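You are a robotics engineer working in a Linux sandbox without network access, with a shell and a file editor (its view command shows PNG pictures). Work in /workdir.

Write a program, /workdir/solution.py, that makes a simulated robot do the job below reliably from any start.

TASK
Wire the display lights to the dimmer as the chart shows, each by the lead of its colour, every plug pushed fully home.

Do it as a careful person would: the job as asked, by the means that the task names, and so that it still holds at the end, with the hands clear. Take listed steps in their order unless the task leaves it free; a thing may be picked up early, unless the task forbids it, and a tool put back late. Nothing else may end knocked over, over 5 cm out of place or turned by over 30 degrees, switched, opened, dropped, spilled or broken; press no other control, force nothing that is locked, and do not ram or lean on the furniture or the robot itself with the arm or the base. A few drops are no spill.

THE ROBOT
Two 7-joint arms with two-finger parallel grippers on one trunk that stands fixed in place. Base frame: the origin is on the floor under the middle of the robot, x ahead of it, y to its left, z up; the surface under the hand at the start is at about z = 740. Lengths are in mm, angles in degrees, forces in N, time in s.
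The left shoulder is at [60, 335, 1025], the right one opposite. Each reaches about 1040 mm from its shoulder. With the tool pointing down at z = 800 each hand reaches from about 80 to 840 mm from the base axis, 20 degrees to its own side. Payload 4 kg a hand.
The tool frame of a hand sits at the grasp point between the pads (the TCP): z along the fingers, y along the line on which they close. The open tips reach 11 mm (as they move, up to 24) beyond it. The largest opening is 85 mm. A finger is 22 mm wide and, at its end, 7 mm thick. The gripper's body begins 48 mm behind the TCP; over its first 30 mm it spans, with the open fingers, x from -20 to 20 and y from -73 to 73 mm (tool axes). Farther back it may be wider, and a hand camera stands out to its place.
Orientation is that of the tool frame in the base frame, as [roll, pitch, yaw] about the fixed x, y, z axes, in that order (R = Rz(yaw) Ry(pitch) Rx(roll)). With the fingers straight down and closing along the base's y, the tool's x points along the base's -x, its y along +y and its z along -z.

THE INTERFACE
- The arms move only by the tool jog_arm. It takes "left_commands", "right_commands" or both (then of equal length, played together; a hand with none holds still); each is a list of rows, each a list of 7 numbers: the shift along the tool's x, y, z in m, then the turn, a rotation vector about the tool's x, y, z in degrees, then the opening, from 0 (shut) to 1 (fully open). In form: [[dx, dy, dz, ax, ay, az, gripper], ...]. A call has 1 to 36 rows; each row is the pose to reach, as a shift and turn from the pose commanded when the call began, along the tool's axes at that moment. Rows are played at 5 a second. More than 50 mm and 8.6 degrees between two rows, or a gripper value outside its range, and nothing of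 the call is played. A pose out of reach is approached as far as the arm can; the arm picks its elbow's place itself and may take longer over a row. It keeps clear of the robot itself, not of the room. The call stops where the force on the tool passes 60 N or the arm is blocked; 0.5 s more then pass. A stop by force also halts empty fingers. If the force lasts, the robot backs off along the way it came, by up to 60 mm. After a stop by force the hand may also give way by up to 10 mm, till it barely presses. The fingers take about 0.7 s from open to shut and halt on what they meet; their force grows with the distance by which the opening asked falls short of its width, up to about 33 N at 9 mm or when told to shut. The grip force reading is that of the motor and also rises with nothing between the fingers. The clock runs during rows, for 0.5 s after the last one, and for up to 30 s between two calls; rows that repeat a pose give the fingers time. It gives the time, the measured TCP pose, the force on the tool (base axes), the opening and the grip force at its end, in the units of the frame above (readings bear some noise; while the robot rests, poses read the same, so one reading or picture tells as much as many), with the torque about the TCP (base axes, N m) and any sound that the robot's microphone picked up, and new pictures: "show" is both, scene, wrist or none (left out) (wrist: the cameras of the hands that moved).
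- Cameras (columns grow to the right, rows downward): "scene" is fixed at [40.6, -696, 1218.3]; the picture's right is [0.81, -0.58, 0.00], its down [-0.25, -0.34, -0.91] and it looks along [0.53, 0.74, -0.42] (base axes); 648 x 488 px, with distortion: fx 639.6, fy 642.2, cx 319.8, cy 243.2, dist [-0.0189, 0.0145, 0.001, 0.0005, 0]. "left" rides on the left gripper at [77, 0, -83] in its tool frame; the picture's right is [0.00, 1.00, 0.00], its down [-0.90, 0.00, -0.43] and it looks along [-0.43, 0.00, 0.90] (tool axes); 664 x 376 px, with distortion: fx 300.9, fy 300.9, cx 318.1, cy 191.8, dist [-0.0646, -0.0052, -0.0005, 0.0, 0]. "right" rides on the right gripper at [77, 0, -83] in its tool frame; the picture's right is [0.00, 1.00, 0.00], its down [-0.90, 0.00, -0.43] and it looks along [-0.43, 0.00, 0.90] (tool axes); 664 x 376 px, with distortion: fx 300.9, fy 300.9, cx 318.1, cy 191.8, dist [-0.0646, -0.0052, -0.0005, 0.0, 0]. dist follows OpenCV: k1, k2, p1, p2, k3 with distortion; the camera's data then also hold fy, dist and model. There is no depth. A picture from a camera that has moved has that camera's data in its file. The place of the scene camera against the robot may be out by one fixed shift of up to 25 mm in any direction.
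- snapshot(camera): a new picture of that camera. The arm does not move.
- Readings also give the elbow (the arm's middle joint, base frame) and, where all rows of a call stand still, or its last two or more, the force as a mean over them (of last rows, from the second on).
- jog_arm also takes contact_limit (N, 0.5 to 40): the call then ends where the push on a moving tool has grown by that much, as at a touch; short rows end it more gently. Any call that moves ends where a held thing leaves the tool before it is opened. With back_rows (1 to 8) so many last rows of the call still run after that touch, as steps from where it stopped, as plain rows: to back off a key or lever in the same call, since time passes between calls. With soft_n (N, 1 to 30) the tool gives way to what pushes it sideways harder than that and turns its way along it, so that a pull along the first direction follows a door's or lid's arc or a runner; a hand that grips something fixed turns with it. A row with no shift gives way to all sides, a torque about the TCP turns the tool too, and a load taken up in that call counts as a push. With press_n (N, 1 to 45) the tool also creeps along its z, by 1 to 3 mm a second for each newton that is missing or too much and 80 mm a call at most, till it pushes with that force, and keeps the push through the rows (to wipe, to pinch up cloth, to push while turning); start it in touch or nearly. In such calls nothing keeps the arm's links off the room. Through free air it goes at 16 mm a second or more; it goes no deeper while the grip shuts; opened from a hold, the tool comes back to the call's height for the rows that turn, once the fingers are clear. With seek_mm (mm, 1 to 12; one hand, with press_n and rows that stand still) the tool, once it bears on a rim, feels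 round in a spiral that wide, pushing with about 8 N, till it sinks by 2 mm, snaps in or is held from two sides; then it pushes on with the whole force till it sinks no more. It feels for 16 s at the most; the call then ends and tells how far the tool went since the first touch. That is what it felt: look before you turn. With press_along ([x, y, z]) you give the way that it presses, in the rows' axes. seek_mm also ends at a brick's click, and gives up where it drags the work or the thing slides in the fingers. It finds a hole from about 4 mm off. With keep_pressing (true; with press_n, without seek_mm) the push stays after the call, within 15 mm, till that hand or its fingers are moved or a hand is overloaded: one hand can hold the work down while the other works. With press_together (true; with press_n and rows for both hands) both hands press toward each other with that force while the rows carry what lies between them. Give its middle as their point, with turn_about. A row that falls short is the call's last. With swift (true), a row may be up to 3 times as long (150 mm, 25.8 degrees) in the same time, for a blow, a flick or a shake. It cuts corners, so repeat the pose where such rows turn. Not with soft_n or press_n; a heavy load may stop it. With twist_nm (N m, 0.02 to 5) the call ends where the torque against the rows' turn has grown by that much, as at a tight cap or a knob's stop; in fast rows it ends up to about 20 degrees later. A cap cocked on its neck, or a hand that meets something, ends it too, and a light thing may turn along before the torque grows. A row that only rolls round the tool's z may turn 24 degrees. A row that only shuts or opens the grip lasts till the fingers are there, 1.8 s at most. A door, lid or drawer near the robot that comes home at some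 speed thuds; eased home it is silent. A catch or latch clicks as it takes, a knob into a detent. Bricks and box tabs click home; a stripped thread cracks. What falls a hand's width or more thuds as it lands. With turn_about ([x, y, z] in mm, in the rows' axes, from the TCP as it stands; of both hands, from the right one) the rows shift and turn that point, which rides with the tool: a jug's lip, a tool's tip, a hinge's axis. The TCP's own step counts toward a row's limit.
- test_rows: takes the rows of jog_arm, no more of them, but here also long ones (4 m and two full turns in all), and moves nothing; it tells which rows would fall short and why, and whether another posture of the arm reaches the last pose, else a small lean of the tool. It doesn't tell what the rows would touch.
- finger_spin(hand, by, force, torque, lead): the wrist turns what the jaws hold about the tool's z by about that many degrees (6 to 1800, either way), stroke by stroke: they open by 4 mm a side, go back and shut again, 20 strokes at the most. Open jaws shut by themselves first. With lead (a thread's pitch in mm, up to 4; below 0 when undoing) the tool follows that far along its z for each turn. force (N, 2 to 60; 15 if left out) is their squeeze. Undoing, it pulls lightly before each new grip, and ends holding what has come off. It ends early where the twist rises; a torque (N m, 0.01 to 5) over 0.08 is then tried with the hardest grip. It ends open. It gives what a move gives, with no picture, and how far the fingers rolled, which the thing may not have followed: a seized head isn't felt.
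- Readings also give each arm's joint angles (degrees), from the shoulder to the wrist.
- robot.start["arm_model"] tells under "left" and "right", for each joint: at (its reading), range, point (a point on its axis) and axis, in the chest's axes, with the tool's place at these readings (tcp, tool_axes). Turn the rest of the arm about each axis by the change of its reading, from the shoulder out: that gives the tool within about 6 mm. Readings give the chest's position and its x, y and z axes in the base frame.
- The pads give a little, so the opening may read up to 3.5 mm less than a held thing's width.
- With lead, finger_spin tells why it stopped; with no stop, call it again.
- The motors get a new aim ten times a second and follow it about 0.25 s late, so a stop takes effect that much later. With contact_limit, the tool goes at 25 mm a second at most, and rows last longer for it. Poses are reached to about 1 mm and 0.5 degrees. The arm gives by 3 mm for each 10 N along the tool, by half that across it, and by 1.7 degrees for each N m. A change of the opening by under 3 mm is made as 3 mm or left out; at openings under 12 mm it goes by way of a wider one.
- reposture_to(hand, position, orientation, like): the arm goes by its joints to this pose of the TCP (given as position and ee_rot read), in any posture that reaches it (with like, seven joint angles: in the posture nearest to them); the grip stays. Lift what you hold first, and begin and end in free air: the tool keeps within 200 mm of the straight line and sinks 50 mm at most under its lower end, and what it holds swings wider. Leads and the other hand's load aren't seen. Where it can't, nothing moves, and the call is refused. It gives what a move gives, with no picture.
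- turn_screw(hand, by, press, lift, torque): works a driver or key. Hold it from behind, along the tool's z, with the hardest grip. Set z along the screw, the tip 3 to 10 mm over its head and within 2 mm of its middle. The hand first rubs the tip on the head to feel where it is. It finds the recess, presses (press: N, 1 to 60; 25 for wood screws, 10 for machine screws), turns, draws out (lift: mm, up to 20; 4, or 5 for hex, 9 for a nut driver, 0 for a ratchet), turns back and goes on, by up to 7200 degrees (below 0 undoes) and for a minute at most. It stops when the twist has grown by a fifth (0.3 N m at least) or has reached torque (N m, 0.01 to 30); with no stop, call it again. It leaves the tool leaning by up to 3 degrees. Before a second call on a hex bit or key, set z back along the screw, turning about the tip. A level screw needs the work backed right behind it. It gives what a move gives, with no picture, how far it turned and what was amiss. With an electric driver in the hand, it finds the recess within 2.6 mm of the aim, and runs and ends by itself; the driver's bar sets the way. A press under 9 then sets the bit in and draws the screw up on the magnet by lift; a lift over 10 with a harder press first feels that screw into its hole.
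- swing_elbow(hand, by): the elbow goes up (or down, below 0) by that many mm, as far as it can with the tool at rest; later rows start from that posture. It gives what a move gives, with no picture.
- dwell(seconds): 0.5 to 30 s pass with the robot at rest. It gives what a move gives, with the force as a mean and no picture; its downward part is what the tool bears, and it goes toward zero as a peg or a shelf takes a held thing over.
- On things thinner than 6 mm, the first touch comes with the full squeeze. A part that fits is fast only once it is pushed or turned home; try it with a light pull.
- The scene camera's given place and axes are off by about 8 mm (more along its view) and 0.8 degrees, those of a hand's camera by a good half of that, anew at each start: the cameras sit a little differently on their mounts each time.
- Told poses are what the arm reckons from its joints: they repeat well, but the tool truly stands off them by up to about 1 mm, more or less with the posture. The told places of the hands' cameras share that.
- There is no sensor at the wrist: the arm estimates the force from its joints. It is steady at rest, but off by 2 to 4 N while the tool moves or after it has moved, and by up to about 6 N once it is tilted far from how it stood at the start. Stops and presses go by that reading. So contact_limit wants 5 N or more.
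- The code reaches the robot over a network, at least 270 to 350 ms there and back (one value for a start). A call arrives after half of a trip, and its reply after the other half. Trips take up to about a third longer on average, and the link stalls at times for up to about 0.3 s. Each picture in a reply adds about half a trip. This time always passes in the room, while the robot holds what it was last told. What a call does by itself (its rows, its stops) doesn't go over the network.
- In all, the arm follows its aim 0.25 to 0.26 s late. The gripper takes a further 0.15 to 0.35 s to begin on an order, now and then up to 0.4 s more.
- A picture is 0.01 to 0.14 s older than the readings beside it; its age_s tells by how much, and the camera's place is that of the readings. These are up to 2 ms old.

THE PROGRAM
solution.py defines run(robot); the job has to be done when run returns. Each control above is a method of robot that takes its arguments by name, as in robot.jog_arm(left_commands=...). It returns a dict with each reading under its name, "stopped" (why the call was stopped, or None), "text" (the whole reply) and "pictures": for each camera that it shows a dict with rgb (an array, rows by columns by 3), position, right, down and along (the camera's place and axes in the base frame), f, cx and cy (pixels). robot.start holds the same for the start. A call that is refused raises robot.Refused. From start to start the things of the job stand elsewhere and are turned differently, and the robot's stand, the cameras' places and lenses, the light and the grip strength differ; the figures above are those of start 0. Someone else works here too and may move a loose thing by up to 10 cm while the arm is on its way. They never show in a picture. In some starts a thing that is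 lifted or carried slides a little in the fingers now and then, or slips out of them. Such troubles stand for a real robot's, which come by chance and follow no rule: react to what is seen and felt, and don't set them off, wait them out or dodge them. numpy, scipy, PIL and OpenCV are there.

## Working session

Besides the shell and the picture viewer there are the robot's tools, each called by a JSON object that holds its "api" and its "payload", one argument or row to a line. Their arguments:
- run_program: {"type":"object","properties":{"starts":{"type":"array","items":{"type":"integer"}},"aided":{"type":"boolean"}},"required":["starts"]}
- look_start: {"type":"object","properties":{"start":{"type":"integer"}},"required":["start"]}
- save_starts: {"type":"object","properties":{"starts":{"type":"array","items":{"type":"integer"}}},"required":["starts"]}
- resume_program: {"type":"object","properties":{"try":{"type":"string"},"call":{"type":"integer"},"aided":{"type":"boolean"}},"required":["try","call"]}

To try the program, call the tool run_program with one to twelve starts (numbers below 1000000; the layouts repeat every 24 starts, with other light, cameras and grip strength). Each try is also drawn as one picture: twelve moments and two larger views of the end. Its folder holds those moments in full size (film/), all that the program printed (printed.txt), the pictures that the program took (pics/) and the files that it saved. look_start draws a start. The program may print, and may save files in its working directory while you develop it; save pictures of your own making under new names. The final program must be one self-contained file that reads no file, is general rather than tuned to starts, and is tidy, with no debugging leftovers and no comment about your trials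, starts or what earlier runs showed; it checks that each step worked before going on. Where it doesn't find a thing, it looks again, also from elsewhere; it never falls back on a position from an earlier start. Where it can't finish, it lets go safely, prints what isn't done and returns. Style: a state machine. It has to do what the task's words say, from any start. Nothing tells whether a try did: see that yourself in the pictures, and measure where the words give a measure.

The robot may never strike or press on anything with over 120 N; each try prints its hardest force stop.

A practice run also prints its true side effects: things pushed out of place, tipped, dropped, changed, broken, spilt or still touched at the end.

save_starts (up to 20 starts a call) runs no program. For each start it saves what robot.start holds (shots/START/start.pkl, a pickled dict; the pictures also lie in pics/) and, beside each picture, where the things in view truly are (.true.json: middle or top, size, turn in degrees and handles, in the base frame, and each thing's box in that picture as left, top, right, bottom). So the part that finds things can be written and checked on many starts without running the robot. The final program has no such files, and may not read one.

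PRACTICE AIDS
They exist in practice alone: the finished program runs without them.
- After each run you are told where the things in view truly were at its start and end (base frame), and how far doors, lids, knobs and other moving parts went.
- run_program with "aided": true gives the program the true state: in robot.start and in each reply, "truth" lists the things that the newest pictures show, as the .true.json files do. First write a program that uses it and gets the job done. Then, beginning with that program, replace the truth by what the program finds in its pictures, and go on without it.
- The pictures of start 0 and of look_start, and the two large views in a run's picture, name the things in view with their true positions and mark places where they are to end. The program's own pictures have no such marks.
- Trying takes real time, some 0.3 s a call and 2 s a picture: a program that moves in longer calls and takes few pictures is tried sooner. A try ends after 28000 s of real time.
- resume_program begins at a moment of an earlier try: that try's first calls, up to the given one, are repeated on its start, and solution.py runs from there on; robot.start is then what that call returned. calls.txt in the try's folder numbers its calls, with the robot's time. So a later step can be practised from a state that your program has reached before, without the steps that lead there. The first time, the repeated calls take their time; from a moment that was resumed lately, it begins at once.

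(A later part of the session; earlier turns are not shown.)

View /workdir/view/a.png

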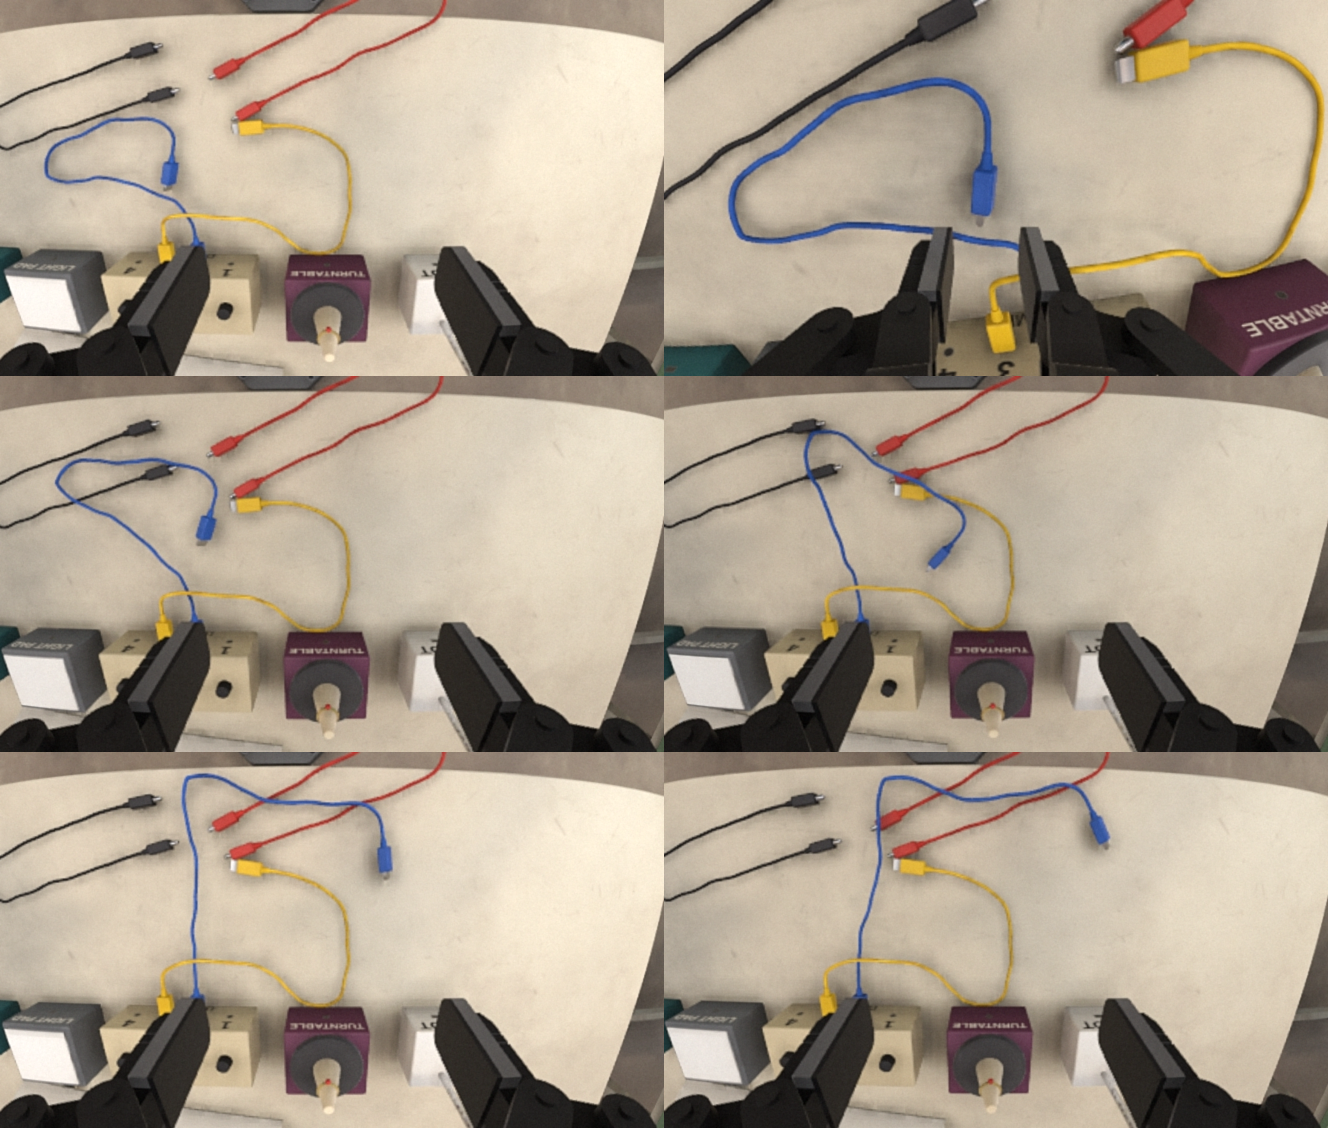

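View /workdir/runs/015_start3/film.png

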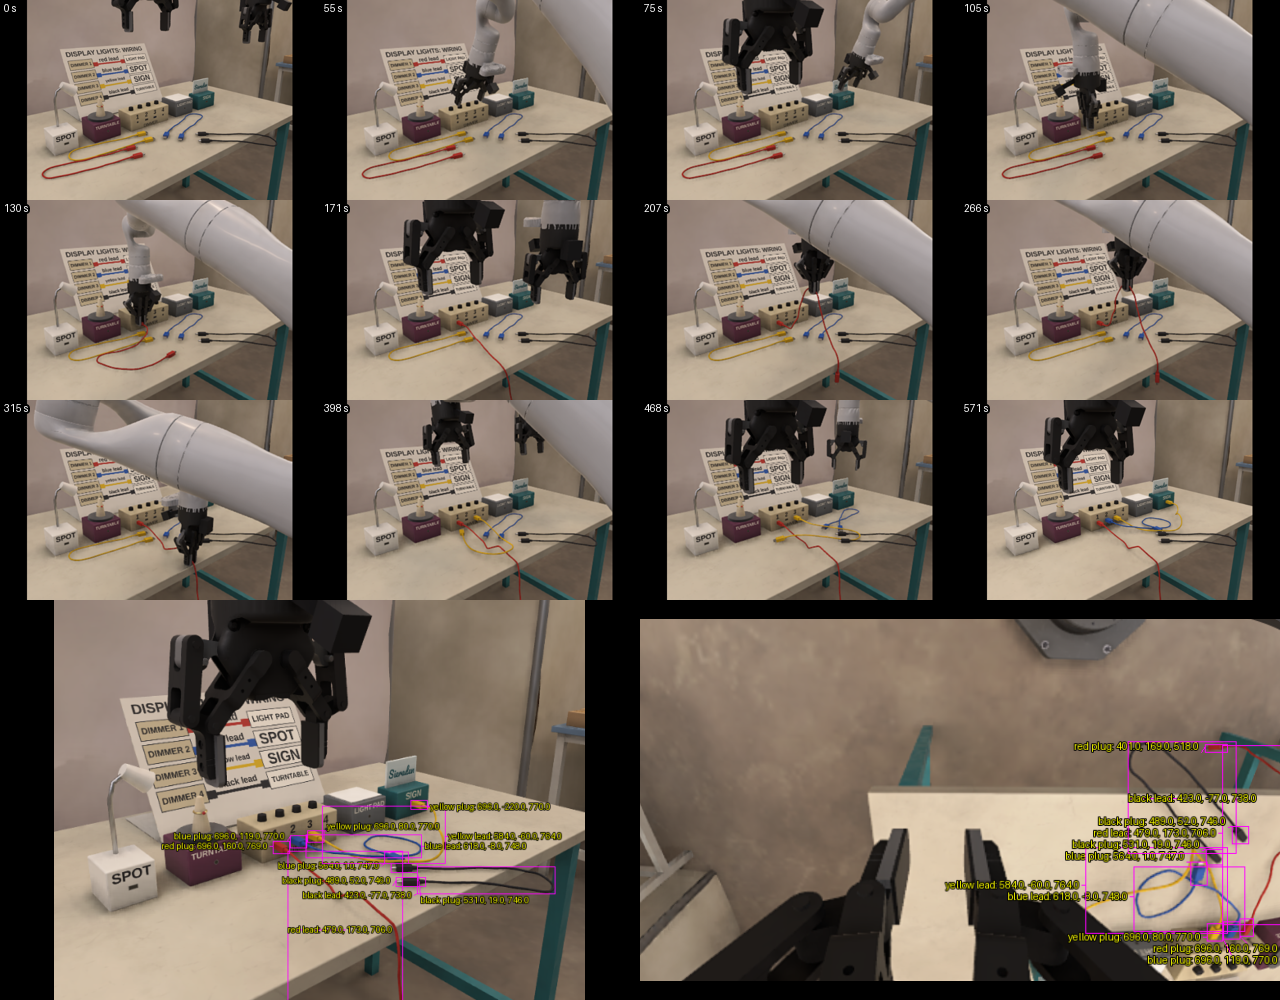

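```bash
cd /workdir && wc -l src/*.py && cat src/10_geometry.py src/20_pictures.py src/30_row.py
```

```text
  147 src/10_geometry.py
  113 src/20_pictures.py
  176 src/30_row.py
   76 src/35_chart.py
  212 src/40_plugs.py
  138 src/50_planning.py
  114 src/60_arms.py
  486 src/70_job.py
 1462 total
import itertools
from collections import Counter
from dataclasses import dataclass, field, replace
from functools import cached_property, lru_cache

import cv2
import numpy as np
from scipy import ndimage
from scipy.optimize import least_squares, linear_sum_assignment
from scipy.spatial.transform import Rotation

# ---------------------------------------------------------------------------
# Geometry. Lengths are in mm, angles in degrees, forces in N.
# ---------------------------------------------------------------------------

HANDS = ("left", "right")
SIDE = {"left": 1.0, "right": -1.0}
OTHER = {"left": "right", "right": "left"}
UP = np.array([0.0, 0.0, 1.0])
TABLE = 740.0
FULL_OPENING = 85.0
SHOULDER = np.array([60.0, 335.0, 1025.0])
WRIST_BEHIND_TCP = 309.0
REACH = (270.0, 715.0)              # from shoulder to wrist, well short of the arm's ends
WRIST_MIDDLE, WRIST_RANGE = 45.0, 150.0     # the wrist turns this far to both sides of an inward heading
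CAMERA_AT = np.array([77.0, 0.0, -83.0])


def turn(axis, angle):
    cos, sin = np.cos(np.radians(angle)), np.sin(np.radians(angle))
    return np.roll([[1.0, 0.0, 0.0], [0.0, cos, -sin], [0.0, sin, cos]], "xyz".index(axis), (0, 1))


def wrap(angle):
    return (angle + 180.0) % 360.0 - 180.0


def heading(yaw):
    return turn("z", yaw)[:, 0]


def lattice(*axes):
    """All combinations of these coordinates, one to a line."""
    return np.array(list(itertools.product(*axes)), float)


def box(x, y, z):
    """The eight corners of a box, given its three ranges."""
    return lattice(x, y, z)


@dataclass(frozen=True)
class Pose:
    p: np.ndarray
    R: np.ndarray

    def __matmul__(self, other):
        return Pose(self.apply(other.p), self.R @ other.R)

    def apply(self, points):
        return np.asarray(points, float) @ self.R.T + self.p

    def local(self, points):
        return (np.asarray(points, float) - self.p) @ self.R

    def inverse(self):
        return Pose(-self.p @ self.R, self.R.T)

    def shifted(self, by):
        return Pose(self.p + by, self.R)

    def at_height(self, z):
        return self.shifted(UP * (z - self.p[2]))

    def nudged(self, step):
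        """This pose after a shift and a turn, both in its own axes."""
        return self @ Pose(np.array(step[:3], float), Rotation.from_rotvec(step[3:], degrees=True).as_matrix())

    def step_to(self, other):
        change = self.inverse() @ other
        return np.r_[change.p, Rotation.from_matrix(change.R).as_rotvec(degrees=True)]

    @property
    def yaw(self):
        return float(np.degrees(np.arctan2(self.R[1, 0], self.R[0, 0])))


def level_pose(position, yaw):
    return Pose(np.array(position, float), turn("z", yaw))


def tool_axes(yaw, lean=0.0):
    """Fingers down and the camera behind, facing along yaw; lean swings the tips ahead."""
    return turn("z", yaw) @ turn("y", 180.0 - lean)


def tool_yaw(pose):
    """The way that a tool faces, as in tool_axes."""
    return float(np.degrees(np.arctan2(-pose.R[0, 1], pose.R[1, 1])))


def camera_over(position, yaw, lean):
    """The tool's pose that puts its camera at this position."""
    axes = tool_axes(yaw, lean)
    return Pose(np.array(position, float) - axes @ CAMERA_AT, axes)


def shoulder_to_wrist(hand, pose):
    return pose.apply([0.0, 0.0, -WRIST_BEHIND_TCP]) - SHOULDER * [1.0, SIDE[hand], 1.0]


def facing(hand, pose):
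    """The tool's yaw, counted the way round that this hand's wrist turns to it."""
    middle = -SIDE[hand] * WRIST_MIDDLE
    return middle + wrap(tool_yaw(pose) - middle)


def in_reach(hand, pose, spare=0.0):
    """Whether the arm reaches this pose, with so many mm and degrees to spare."""
    return (REACH[0] + spare <= np.linalg.norm(shoulder_to_wrist(hand, pose)) <= REACH[1] - spare
            and abs(facing(hand, pose) + SIDE[hand] * WRIST_MIDDLE) <= WRIST_RANGE - spare)


def within_reach(hand, pose):
    """The nearest pose at the same height that the arm reaches with ease."""
    arm = shoulder_to_wrist(hand, pose)
    flat = np.hypot(arm[0], arm[1])
    least, most = np.sqrt(np.maximum(np.square(REACH) - arm[2] ** 2, 1.0))
    return pose.shifted(arm * [1.0, 1.0, 0.0] * (np.clip(flat, least + 1.0, most - 1.0) / flat - 1.0))


def tip_reach(opening):
    """How far the finger tips stand beyond the TCP; they swing on links 57 mm long."""
    return float(np.sqrt(57.1 ** 2 - (opening / 2 - 5.5) ** 2) - 32.7)


@lru_cache(maxsize=None)
def finger_parts(opening):
    """The convex parts of both fingers, as corner points in the tool's axes."""
    pad, tip = opening / 2, tip_reach(opening)
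    knuckle = box((-14, 14), (pad + 8, pad + 32), (tip - 58, tip - 47))
    parts = [box((-11, 11), (pad, pad + 7), (tip - 38, tip)),
             box((-8, 8), (pad + 7, pad + 14), (tip - 47, tip - 11)),
             np.r_[box((-14, 14), (pad + 2, pad + 16), (tip - 47, tip - 38)), knuckle],
             np.r_[box((-20, 20), (pad + 1, pad + 14), (tip - 56, tip - 45)), knuckle,
                   box((-20, 20), (6, 62 + opening / 8), (-85, -65))]]
    return [part * [1, side, 1] for side in (1, -1) for part in parts]


# ---------------------------------------------------------------------------
# Pictures
# ---------------------------------------------------------------------------

class View:
    """One picture of a hand's camera, with the place from which it was taken."""

    def __init__(self, picture, hand, tool, opening, mounts):
        self.rgb = np.asarray(picture["rgb"])
        self.hand, self.tool, self.opening, self.mounts = hand, tool, opening, mounts
        axes = np.array([picture["right"], picture["down"], picture["along"]], float).T
        self.told = Pose(np.array(picture["position"], float), Rotation.from_matrix(axes).as_matrix())
        self.focal = np.array([picture["f"], picture.get("fy", picture["f"])], float)
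        self.centre = np.array([picture["cx"], picture["cy"]], float)
        self.distortion = np.array(picture.get("dist", np.zeros(5)), float)

    @property
    def pose(self):
        """The camera's place, corrected by what is known of its mount."""
        return self.told @ self.mounts[self.hand]

    def project(self, points, pose=None):
        local = (pose or self.pose).local(points)
        depth = np.maximum(local[..., 2], 1e-3)
        x, y = np.clip(local[..., 0] / depth, -1.5, 1.5), np.clip(local[..., 1] / depth, -1.0, 1.0)
        k1, k2, p1, p2, k3 = self.distortion
        r2 = x * x + y * y
        gain = 1 + r2 * (k1 + r2 * (k2 + r2 * k3))
        bent = np.stack([x * gain + 2 * p1 * x * y + p2 * (r2 + 2 * x * x),
                         y * gain + p1 * (r2 + 2 * y * y) + 2 * p2 * x * y], -1)
        return bent * self.focal + self.centre

    def on_plane(self, pixels, origin, normal):
        """Where the rays through these pixels meet a plane."""
        pixels = np.asarray(pixels, float)
        matrix = np.array([[self.focal[0], 0, self.centre[0]], [0, self.focal[1], self.centre[1]], [0, 0, 1]])
        flat = cv2.undistortPoints(pixels.reshape(-1, 1, 2), matrix, self.distortion).reshape(-1, 2)
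        pose = self.pose
        rays = np.c_[flat, np.ones(len(flat))] @ pose.R.T
        points = pose.p + rays * (((origin - pose.p) @ normal) / (rays @ normal))[:, None]
        return points.reshape(pixels.shape[:-1] + (3,))

    @property
    def table_points(self):
        """For each pixel, where its ray meets the plane of the table."""
        pixels = np.moveaxis(np.mgrid[:self.rgb.shape[0], :self.rgb.shape[1]][::-1], 0, -1)
        return self.on_plane(pixels, UP * TABLE, UP)

    def sample(self, image, points):
        """An image of this view, read off at a grid of points in space; zero outside it."""
        pixels = self.project(points).astype(np.float32)
        return cv2.remap(image, pixels[..., 0], pixels[..., 1], cv2.INTER_LINEAR)

    def covered_by(self, parts, margin=0):
        """The pixels that these convex parts cover."""
        mask = np.zeros(self.rgb.shape[:2], np.uint8)
        for part in parts:
            if self.pose.local(part)[:, 2].min() > 10:
                cv2.fillConvexPoly(mask, cv2.convexHull(np.round(self.project(part)).astype(np.int32)), 1)
        return cv2.dilate(mask, disc(margin)) > 0

    def unhidden(self, margin):
        """One where the picture shows the room, zero at its rim and on the fingers."""
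        mask = ~self.covered_by([self.tool.apply(part) for part in finger_parts(self.opening)], margin)
        mask[:2] = mask[-2:] = mask[:, :2] = mask[:, -2:] = False
        return mask.astype(np.float32)

    @cached_property
    def balanced(self):
        """The picture, scaled so that the pale table top reads one in each channel."""
        image = cv2.GaussianBlur(self.rgb.astype(np.float32), (0, 0), 0.6)
        pixels = image[:260:3, ::3].reshape(-1, 3)
        light = pixels.sum(1)
        low, high = np.percentile(light, [55, 92])
        return image / np.median(pixels[(light >= low) & (light <= high)], 0)

    @cached_property
    def grey(self):
        return self.balanced.mean(2)

    @cached_property
    def colours(self):
        """For each colour of lead, how much of each pixel it covers."""
        red, green, blue = np.moveaxis(self.balanced + 0.02, 2, 0)
        tints = {"red": (red - green) / (red + green), "blue": (blue - red) / (blue + red),
                 "yellow": (green - blue) / (green + blue)}
        shares = {colour: np.clip((tint - 0.05) / 0.34, 0, 1) for colour, tint in tints.items()}
        shares["red"] *= np.clip(1 - 2 * shares["yellow"], 0, 1)
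        bright = self.balanced.max(2)
        ground = cv2.morphologyEx(cv2.blur(bright, (3, 3)), cv2.MORPH_CLOSE, np.ones((51, 51), np.uint8))
        shares["black"] = np.clip((0.72 - bright / (ground + 0.01)) / 0.38, 0, 1) * np.clip(1.3 - 2 * np.max([*shares.values()], 0), 0, 1)
        return shares


def disc(radius):
    return cv2.getStructuringElement(cv2.MORPH_ELLIPSE, (2 * int(radius) + 1,) * 2)


def grid(frame, xs, ys, zs):
    """Points along two of a frame's axes; the third is given as one number."""
    return frame.apply(np.stack(np.meshgrid(xs, ys, zs, indexing="ij"), -1).squeeze())


def peak_offset(before, at, after):
    return 0.5 * (before - after) / min(before - 2 * at + after, -1e-9)


def peak(profile):
    """Where a profile is highest, to a fraction of a step."""
    k = 1 + int(np.argmax(profile[1:-1]))
    return k + float(np.clip(peak_offset(*profile[k - 1:k + 2]), -1, 1))


# ---------------------------------------------------------------------------
# The row of boxes and its sockets. The row's frame stands on the table in the
# plane of the boxes' fronts: x into the boxes, y along them, z up.
# ---------------------------------------------------------------------------

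SOCKET_HEIGHT = 30.0


def box_feet(view):
    """Points at which, going away from the robot, the pale table gives way to something large and dark."""
    xs, ys = np.arange(250.0, 1000.0, 1.0), np.arange(-800.0, 800.0, 2.0)
    points = grid(level_pose([0.0, 0.0, TABLE], 0.0), xs, ys, 0.0)
    grey, seen = view.sample(view.grey, points), view.sample(view.unhidden(16), points) > 0.99
    dark = cv2.morphologyEx(((grey < 0.55) & seen).astype(np.uint8), cv2.MORPH_OPEN, np.ones((21, 13), np.uint8))
    pale = ndimage.uniform_filter1d(((grey > 0.62) & seen).astype(float), 24, axis=0)
    step = np.gradient(ndimage.gaussian_filter(grey, 1.0), axis=0)
    feet = [[xs[i - 4 + np.argmin(step[i - 4:i + 16, j])], ys[j], TABLE]
            for i, j in np.argwhere(np.diff(dark.astype(int), axis=0) > 0)
            if 20 <= i < len(xs) - 20 and pale[i - 20, j] > 0.4]
    return np.array(feet).reshape(-1, 3)


def find_row(views):
    """The frame of the nearest line along which dark boxes stand."""
    feet = np.concatenate([box_feet(view) for view in views])
    lines = [np.abs(feet @ heading(yaw) - depth) < 6 for yaw in np.arange(-30.0, 30.1, 1.0)
             for depth in np.unique(np.round(feet @ heading(yaw) / 4) * 4)]
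    lines = [line for line in lines if line.sum() >= 60]
    if not lines:
        return None
    nearest = np.median(feet[min(lines, key=lambda line: np.median(feet[line, 0])), 0])
    feet = feet[max((line for line in lines if np.median(feet[line, 0]) < nearest + 60), key=np.sum)]
    slope, depth = np.polyfit(feet[:, 1], feet[:, 0], 1)
    return level_pose([depth, 0.0, TABLE], -np.degrees(np.arctan(slope)))


def table_depth(views, row):
    """How far the pale table top reaches from the row toward the robot, as far as these views show it."""
    xs, ys = np.arange(-450.0, -150.0), np.arange(-280.0, 280.0, 4.0)
    strips = [view.sample(view.grey, grid(row, xs, row.local(view.pose.p)[1] + ys, 0.0)) for view in views]
    profile = np.median(np.hstack(strips), 1)
    return -float(xs[np.argmax(profile > 0.82 * np.median(profile[-60:]))])


def socket_patterns(kind, pitch):
    """The look of a socket's mouth and of its rim, as two orthonormal patterns with no mean."""
    y, z = np.meshgrid(np.arange(-26, 27) * pitch, np.arange(-15, 16) * pitch, indexing="ij")
    outside = np.hypot(y, z) - 3.1 if kind == "round" else np.maximum(np.abs(y) - 6.5, np.abs(z) - 2.8)
    looks = [np.ones_like(y), 1 / (1 + np.exp(outside / 0.45)), np.exp(-0.5 * ((outside - 0.8) / 0.8) ** 2)]
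    patterns = np.linalg.qr(np.stack(looks, -1).reshape(-1, 3))[0].T
    return patterns[1:].reshape(2, *y.shape).astype(np.float32)


def find_sockets(view, row):
    """The empty sockets in one view of the row's front, each as its kind and its pixel."""
    pitch = 0.4
    ys = row.local(view.pose.p)[1] + np.arange(-230.0, 230.0, pitch)
    zs = SOCKET_HEIGHT + np.arange(-16.0, 16.0, pitch)
    points = grid(row, 0.0, ys, zs)
    image = np.log(view.sample(view.balanced, points) + 0.2)
    usable = cv2.erode(view.sample(view.unhidden(6), points), np.ones((53, 31), np.uint8), borderValue=0) > 0.99
    sight = points - view.pose.p
    usable &= (sight @ row.R[:, 0] > 0.45 * np.linalg.norm(sight, axis=-1)) & (np.abs(zs - SOCKET_HEIGHT) < 7)
    found = []
    for kind in ("round", "flat"):
        patterns = socket_patterns(kind, pitch)
        window = np.ones_like(patterns[0])
        spread = cv2.filter2D(image ** 2, -1, window) - cv2.filter2D(image, -1, window) ** 2 / window.size
        explained = sum(cv2.filter2D(image, -1, pattern) ** 2 for pattern in patterns).sum(2)
        score = explained / (spread.sum(2) + 1e-4 * window.size)
        for i, j in np.argwhere(usable & (score > 0.5) & (score == ndimage.maximum_filter(score, 21))):
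            point = row.apply([0.0, ys[i] + pitch * peak_offset(*score[i - 1:i + 2, j]),
                               zs[j] + pitch * peak_offset(*score[i, j - 1:j + 2])])
            found.append((score[i, j], kind, point))
    kept = []
    for _, kind, point in sorted(found, key=lambda entry: -entry[0]):
        if all(np.linalg.norm(point - other) > 15 for _, other in kept):
            kept.append((kind, point))
    return [(kind, view.project(point)) for kind, point in kept]


def finger_marks(views):
    """Where one hand's open fingers end in its pictures: (point from the told camera, picture axis, pixel)."""
    view, marks = views[0], []
    grey = np.percentile([each.grey for each in views], 85, axis=0)
    pad, tip = view.opening / 2, tip_reach(view.opening)
    for side in (1, -1):
        column, line = np.round(view.project(view.tool.apply([0.0, side * (pad + 3), tip]), view.told)).astype(int)
        window = grey[line - 50:line + 50, column + side * 60:column - side * 60:-side]
        pieces = ndimage.label(cv2.morphologyEx((window < 0.5).astype(np.uint8), cv2.MORPH_OPEN, disc(3)))[0]
        finger = np.argwhere(pieces == np.bincount(pieces[-1], minlength=2)[1:].argmax() + 1)
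        top, inner = finger[:, 0].min(), finger[:, 1].max()
        if top < 6 or inner > window.shape[1] - 7:
            continue
        down = -np.gradient(window[top - 5:top + 5, finger[finger[:, 0] <= top + 1, 1]].mean(1))
        inward = np.gradient(window[finger[finger[:, 1] == inner, 0], inner - 4:inner + 6].mean(0))
        marks += [([10.0, side * (pad + 3.5), tip - 0.7], 1, line - 50 + top - 5 + peak(down)),
                  ([-10.0, side * pad, tip - 2.0], 0, column + side * (60 - (inner - 4 + peak(inward))))]
    return [(np.mean([each.told.local(each.tool.apply(point)) for each in views], 0), axis, pixel)
            for point, axis, pixel in marks]


@dataclass(eq=False)
class Socket:
    along: float                    # its place along the row
    sightings: list = field(default_factory=list)
    kinds: list = field(default_factory=list)
    filled: bool = False

    @property
    def kind(self):
        return max(("flat", "round"), key=self.kinds.count)


def group_sightings(row, views, trust_depth):
    """The sockets that at least two of these views show, from left to right."""
    sockets = []
    for view in views:
        feet = row.local(box_feet(view))[:, 0] if not trust_depth else np.zeros(0)
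        feet = feet[np.abs(feet) < 20]
        front = row.shifted(row.R[:, 0] * (np.median(feet) if len(feet) > 15 else 0.0))
        for kind, pixel in find_sockets(view, front):
            along = row.local(view.on_plane(pixel, front.p, front.R[:, 0]))[1]
            socket = next((socket for socket in sockets if abs(socket.along - along) < 14), None)
            if socket is None:
                sockets.append(socket := Socket(along))
            socket.sightings.append((view, pixel))
            socket.kinds.append(kind)
    return sorted((socket for socket in sockets if len(socket.sightings) > 1), key=lambda socket: -socket.along)


def adjust(row, sockets, marks, mounts):
    """Fits the row, its sockets and the mounts of both cameras to all sightings and finger marks."""
    origin = level_pose(np.zeros(3), 0.0)

    def unpack(values):
        fitted = {hand: origin.nudged(values[6 * k:6 * k + 6]) for k, hand in enumerate(HANDS)}
        return fitted, row.nudged([values[12], 0.0, 0.0, 0.0, 0.0, values[13]]), values[14:]

    def misses(values):
        fitted, frame, places = unpack(values)
        return np.reshape([view.project(frame.apply([0.0, along, SOCKET_HEIGHT]), view.told @ fitted[view.hand]) - pixel
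                           for socket, along in zip(sockets, places) for view, pixel in socket.sightings], (-1, 2))

    def residuals(values):
        fitted = unpack(values)[0]
        fingers = [view.project(point, fitted[view.hand])[axis] - pixel
                   for view, found in marks for point, axis, pixel in found]
        priors = values / np.r_[[20, 20, 30, 2, 2, 2] * 2, np.full(len(values) - 12, 1e3)]
        return np.r_[misses(values).ravel(), fingers, priors[:14]]

    start = np.r_[np.zeros(14), [socket.along for socket in sockets]]
    best = least_squares(residuals, least_squares(residuals, start, loss="soft_l1").x, loss="cauchy", f_scale=1.0).x
    errors = iter(np.linalg.norm(misses(best), axis=1))
    fitted, frame, places = unpack(best)
    mounts.update(fitted)
    for socket, along in zip(sockets, places):
        socket.along = along
        socket.sightings = [sighting for sighting in socket.sightings if next(errors) < 2.5]
    return frame


def measure_row(row, views, mounts):
    """Calibrates the cameras and measures the row; returns it with the sockets that were seen well."""
    by_hand = [[view for view in views if view.hand == hand] for hand in HANDS]
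    marks = [(own[0], finger_marks(own)) for own in by_hand if own]
    sockets = []
    for stage in range(3):
        row = adjust(row, sockets, marks, mounts)
        if stage < 2:
            sockets = group_sightings(row, views, trust_depth=stage > 0)
    return row, [socket for socket in sockets if len(socket.sightings) > 1]
```

```bash
cd /workdir && cat src/40_plugs.py
```

```text
# ---------------------------------------------------------------------------
# Plugs and cords. A plug's frame sits in the middle of its body, with x
# toward its tip and z up.
# ---------------------------------------------------------------------------

PLUG_WIDTH = {"round": 12.0, "flat": 16.0}
PLUG_HEIGHT = 12.0
PLUG_FRONT, PLUG_TIP, PLUG_REAR = 13.5, 23.0, -13.0
CORD_WIDTH = 4.5
CORD_START = 36.0                   # from a plug's middle to the nearest place where the fingers can take its cord
LEAD_LENGTH = 540.0                 # between the middles of its plugs


def plug_parts(width):
    """A plug's body and the stiff part of its cord, as corner points."""
    return [box((PLUG_REAR, PLUG_FRONT), (-width / 2, width / 2), (-6, 6)), box((-25, PLUG_REAR), (-4, 4), (-4, 4))]


def weighted(*groups):
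    """Probes: points and their weights, from groups of points that share a weight among them."""
    return (np.concatenate([points for _, points in groups]),
            np.concatenate([np.full(len(points), weight / len(points)) for weight, points in groups]))


def plug_probes(width, heights):
    """Probes on and around a plug, at which its colour sums to about one on a true plug."""
    edge, rear, front = width / 2 - 0.8, PLUG_REAR + 0.8, PLUG_FRONT - 0.8
    return weighted((0.4, lattice(np.linspace(rear, front - 3, 7), (-edge, edge), heights)),
                    (0.1, lattice((rear,), (-edge, edge), heights)),
                    (0.15, lattice((front,), np.linspace(-edge, edge, 4), heights[-1:])),
                    (0.15, lattice((-9, -3, 3, 9), (0,), heights[-1:])),
                    (0.2, lattice((-16, -19, -22, -26, -30), (0,), (-1,))),
                    (-0.4, lattice((-10, 0, 10), (-edge - 8, edge + 8), (0,))),
                    (-0.1, lattice((27, 30, 33), (0,), (-1,))),
                    (-0.1, lattice((-22,), (-8, 8), (0,))))


def cord_probes(rear, front):
    """The same for a straight piece of cord."""
    along = np.linspace(rear, front, 7)
    return weighted((1.1, lattice(along, (-1.3, 0, 1.3), (0,))), (-0.3, lattice(along, (-5.5, 5.5), (0,))))


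def placed(points, places):
    """Points of a frame, set down at each of these places (x, y, z, yaw)."""
    cos, sin = np.cos(np.radians(places[:, 3:])), np.sin(np.radians(places[:, 3:]))
    x, y, z = points.T
    return places[:, None, :3] + np.stack([cos * x - sin * y, sin * x + cos * y, z + 0 * cos], -1)


def places_around(pose, steps):
    """Places (x, y, z, yaw) at these steps (ahead, left, up, turn) from a level pose."""
    return np.c_[pose.apply(steps[:, :3]), pose.yaw + steps[:, 3]]


def pose_at(place):
    return level_pose(place[:3], place[3])


def rate(view, image, probes, places):
    """The weighted sum of an image over the probes, set down at each of these places."""
    points, weights = probes
    return np.concatenate([view.sample(image, placed(points, some)) @ weights
                           for some in np.array_split(places, len(places) // 8000 + 1)])


def fit(view, evidence, width, place):
    """The level plug near this place that fits the picture best, and how well."""
    probes, steps = plug_probes(width, (-5.2, 0, 5.2)), np.arange(-2, 3)
    moves = lattice(steps, steps, (0,), steps * 3.5)
    for size in (2.0, 1.0, 0.5, 0.25):
        places = place + size * moves
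        scores = rate(view, evidence, probes, places)
        place = places[np.argmax(scores)]
    return pose_at(place), float(scores.max())


class Sight:
    """What one view shows of the leads on the table in front of the row."""

    def __init__(self, view, row, depth, seated):
        self.view, self.edge = view, row.nudged([-depth, 0, 0, 0, 0, 0])
        boxes = [row.apply(box((-1, 90), (along, along + 40), (0, 62))) for along in np.arange(-700.0, 700.0, 40.0)]
        ahead = row.local(view.table_points)[..., 0]
        shown = view.unhidden(3) * (ahead < 0) * (ahead > -depth) * ~view.covered_by(boxes)
        self.shares = {colour: share * shown for colour, share in view.colours.items()}
        self.clutter = np.max([*self.shares.values()], 0)
        self.loose = ~view.covered_by([pose.apply(part) for pose in seated for part in plug_parts(16)], 3)

    def plugs(self, colour, width):
        """The loose plugs of this colour, best first. Where another lead covers one, that counts half."""
        view = self.view
        reach = 1.2 * (view.pose.p[2] - TABLE)
        steps = np.arange(-reach, reach, 2.5)
        spots = grid(level_pose([*view.pose.p[:2], TABLE + PLUG_HEIGHT / 2], 0.0), steps, steps, 0.0)
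        own = cv2.GaussianBlur(view.sample(self.shares[colour] * self.loose, spots), (0, 0), 1.8)
        own *= np.hypot(steps[:, None], steps) < reach
        seeds = spots[own > 0.33][np.argsort(-own[own > 0.33])[:1500]]
        if not len(seeds):
            return []
        places = np.c_[np.repeat(seeds, 18, 0), np.tile(np.arange(0.0, 360.0, 20.0), len(seeds))]
        evidence = np.maximum(self.shares[colour], 0.5 * self.clutter) * self.loose
        scores = rate(view, evidence, plug_probes(width, (0,)), places)
        found = []
        while len(found) < 12 and scores.max() > 0.45:
            best = places[np.argmax(scores)]
            scores[np.linalg.norm(places[:, :2] - best[:2], axis=1) < 11] = 0
            found += [Piece(colour, width, *fit(view, evidence, width, best + [0, 0, 0, about]), self)
                      for about in (0, 180)]
        return distinct(plug for plug in found if plug.score > 0.6)

    def cord_near(self, piece):
        """The pieces of cord that this view shows at and near one that another view showed."""
        found = []
        for along in (0.0, -10.0, 10.0, -20.0, 20.0):
            steps = lattice((along,), np.arange(-22.0, 22.1, 0.5), (0,), np.arange(-40.0, 41.0, 4.0))
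            places = places_around(piece.pose, steps)
            scores = rate(self.view, self.shares[piece.colour], cord_probes(-11, 11), places)
            best = np.argmax(scores - np.abs(steps[:, 1]) / 80)
            if scores[best] > 0.6 and piece.arc - along >= CORD_START:
                found.append(replace(piece, pose=pose_at(places[best]), sight=self, arc=piece.arc - along))
        return found


@dataclass(eq=False)
class Piece:
    """A plug, or a piece of cord with its x toward the plug that is to be fetched by it."""
    colour: str
    width: float
    pose: Pose
    score: float
    sight: Sight
    arc: float = 0.0                # along the cord to that plug
    hangs: bool = False             # the cord runs on over the table's edge

    XS, YS = np.arange(-40.0, 41.0), np.arange(-28.0, 29.0)

    @property
    def is_plug(self):
        return self.arc == 0

    @property
    def height(self):
        return PLUG_HEIGHT if self.is_plug else CORD_WIDTH

    @cached_property
    def strays(self):
        """Two maps over XS and YS: of all that lies on, under or beside this piece, and of its bulky parts."""
        view, shares = self.sight.view, dict(self.sight.shares)
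        own = [box((-60, -25 if self.is_plug else 60), (-5, 5), (-5 if self.is_plug else 0, 0))]
        if self.is_plug:
            own += plug_parts(self.width)
            tip = box((PLUG_FRONT, PLUG_TIP + 1), (-self.width / 2, self.width / 2), (-6, 3))
            shares["black"] = shares["black"] * ~view.covered_by([self.pose.apply(tip)], 1)
        shares[self.colour] = shares[self.colour] * ~view.covered_by(map(self.pose.apply, own), 2)
        taken = view.sample(np.max([*shares.values()], 0), grid(self.pose, self.XS, self.YS, 0.0)) > 0.55
        return [cv2.morphologyEx(taken.astype(np.uint8), cv2.MORPH_OPEN, shape) for shape in (disc(1), disc(4))]

    def stray_area(self, middle, half_length, half_width, bulky=False):
        return int(self.strays[bulky][np.abs(self.XS - middle) <= half_length][:, np.abs(self.YS) <= half_width].sum())


def distinct(plugs):
    """The best of these plugs, without those that overlap a better one."""
    kept = []
    for plug in sorted(plugs, key=lambda plug: -plug.score):
        offsets = [np.abs(other.pose.local(plug.pose.p)) for other in kept]
        if not any(offset[0] < 24 and offset[1] < 10 for offset in offsets):
            kept.append(plug)
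    return kept


def follow_cord(sights, plug, length):
    """The visible pieces of the cord that leaves a plug; it is followed under other leads too."""
    steps, probes = lattice((0,), np.arange(-3.0, 3.1, 0.75), (0,), np.arange(-48.0, 49.0, 6.0)), cord_probes(0, 15)
    pose, pieces, hidden = plug.pose.nudged([-24, 0, 0, 0, 0, 180]), [], 0
    for arc in np.arange(30.0, length, 6.0):
        sag = min(arc / 120, 1.0) * (plug.pose.p[2] - TABLE - CORD_WIDTH / 2)
        places = places_around(pose.at_height(plug.pose.p[2] - sag), steps)
        own = np.array([rate(sight.view, sight.shares[plug.colour], probes, places) for sight in sights])
        any_lead = np.max([rate(sight.view, sight.clutter, probes, places) for sight in sights], 0)
        best = np.argmax(own.max(0) + 0.3 * any_lead - np.abs(steps[:, 1]) / 25 - np.abs(steps[:, 3]) / 160)
        pose = pose_at(places[best]).nudged([6, 0, 0, 0, 0, 0])
        score = float(own[:, best].max())
        hidden = 0 if score > 0.35 else hidden + 1
        if hidden > 5:
            break
        if score > 0.55 and arc >= CORD_START:
            lying = pose.nudged([0, 0, 0, 0, 0, 180]).at_height(TABLE + CORD_WIDTH / 2)
            pieces.append(replace(plug, width=CORD_WIDTH, pose=lying, sight=sights[np.argmax(own[:, best])], arc=float(arc)))
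    return pieces


def far_end(sights, colour, seat):
    """The pieces of cord by which the other end of a lead that is home at one end can be fetched."""
    pieces = follow_cord(sights, Piece(colour, CORD_WIDTH, seat, 0.5, sights[0]), LEAD_LENGTH - CORD_START)
    hangs = any(piece.sight.edge.local(piece.pose.p)[0] < 50 for piece in pieces[-1:])
    return [replace(piece, pose=piece.pose.nudged([0, 0, 0, 0, 0, 180]), arc=LEAD_LENGTH - piece.arc, hangs=hangs)
            for piece in pieces[::-2] if piece.arc > 200]


def standing_out(view, colour, width, seat):
    """How far a plug of this colour stands out of its socket, judged by its rear edge; None if it isn't there."""
    offsets = np.arange(-18.0, 18.1, 0.25)
    across = np.linspace(-1, 1, 13) * (width / 2 - 0.7)
    strip = view.sample(view.colours[colour], grid(seat, PLUG_REAR + offsets, across, -PLUG_HEIGHT / 2))
    profile = np.minimum(strip[:, across < -3.3].mean(1), strip[:, across > 3.3].mean(1))
    rise = ndimage.gaussian_filter1d(profile, 4.0, order=1)
    edge = offsets[0] + 0.25 * peak(rise * (offsets < 6))
    return -float(edge) if profile[(offsets > edge + 2) & (offsets < edge + 14)].mean() > 0.45 else None
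```

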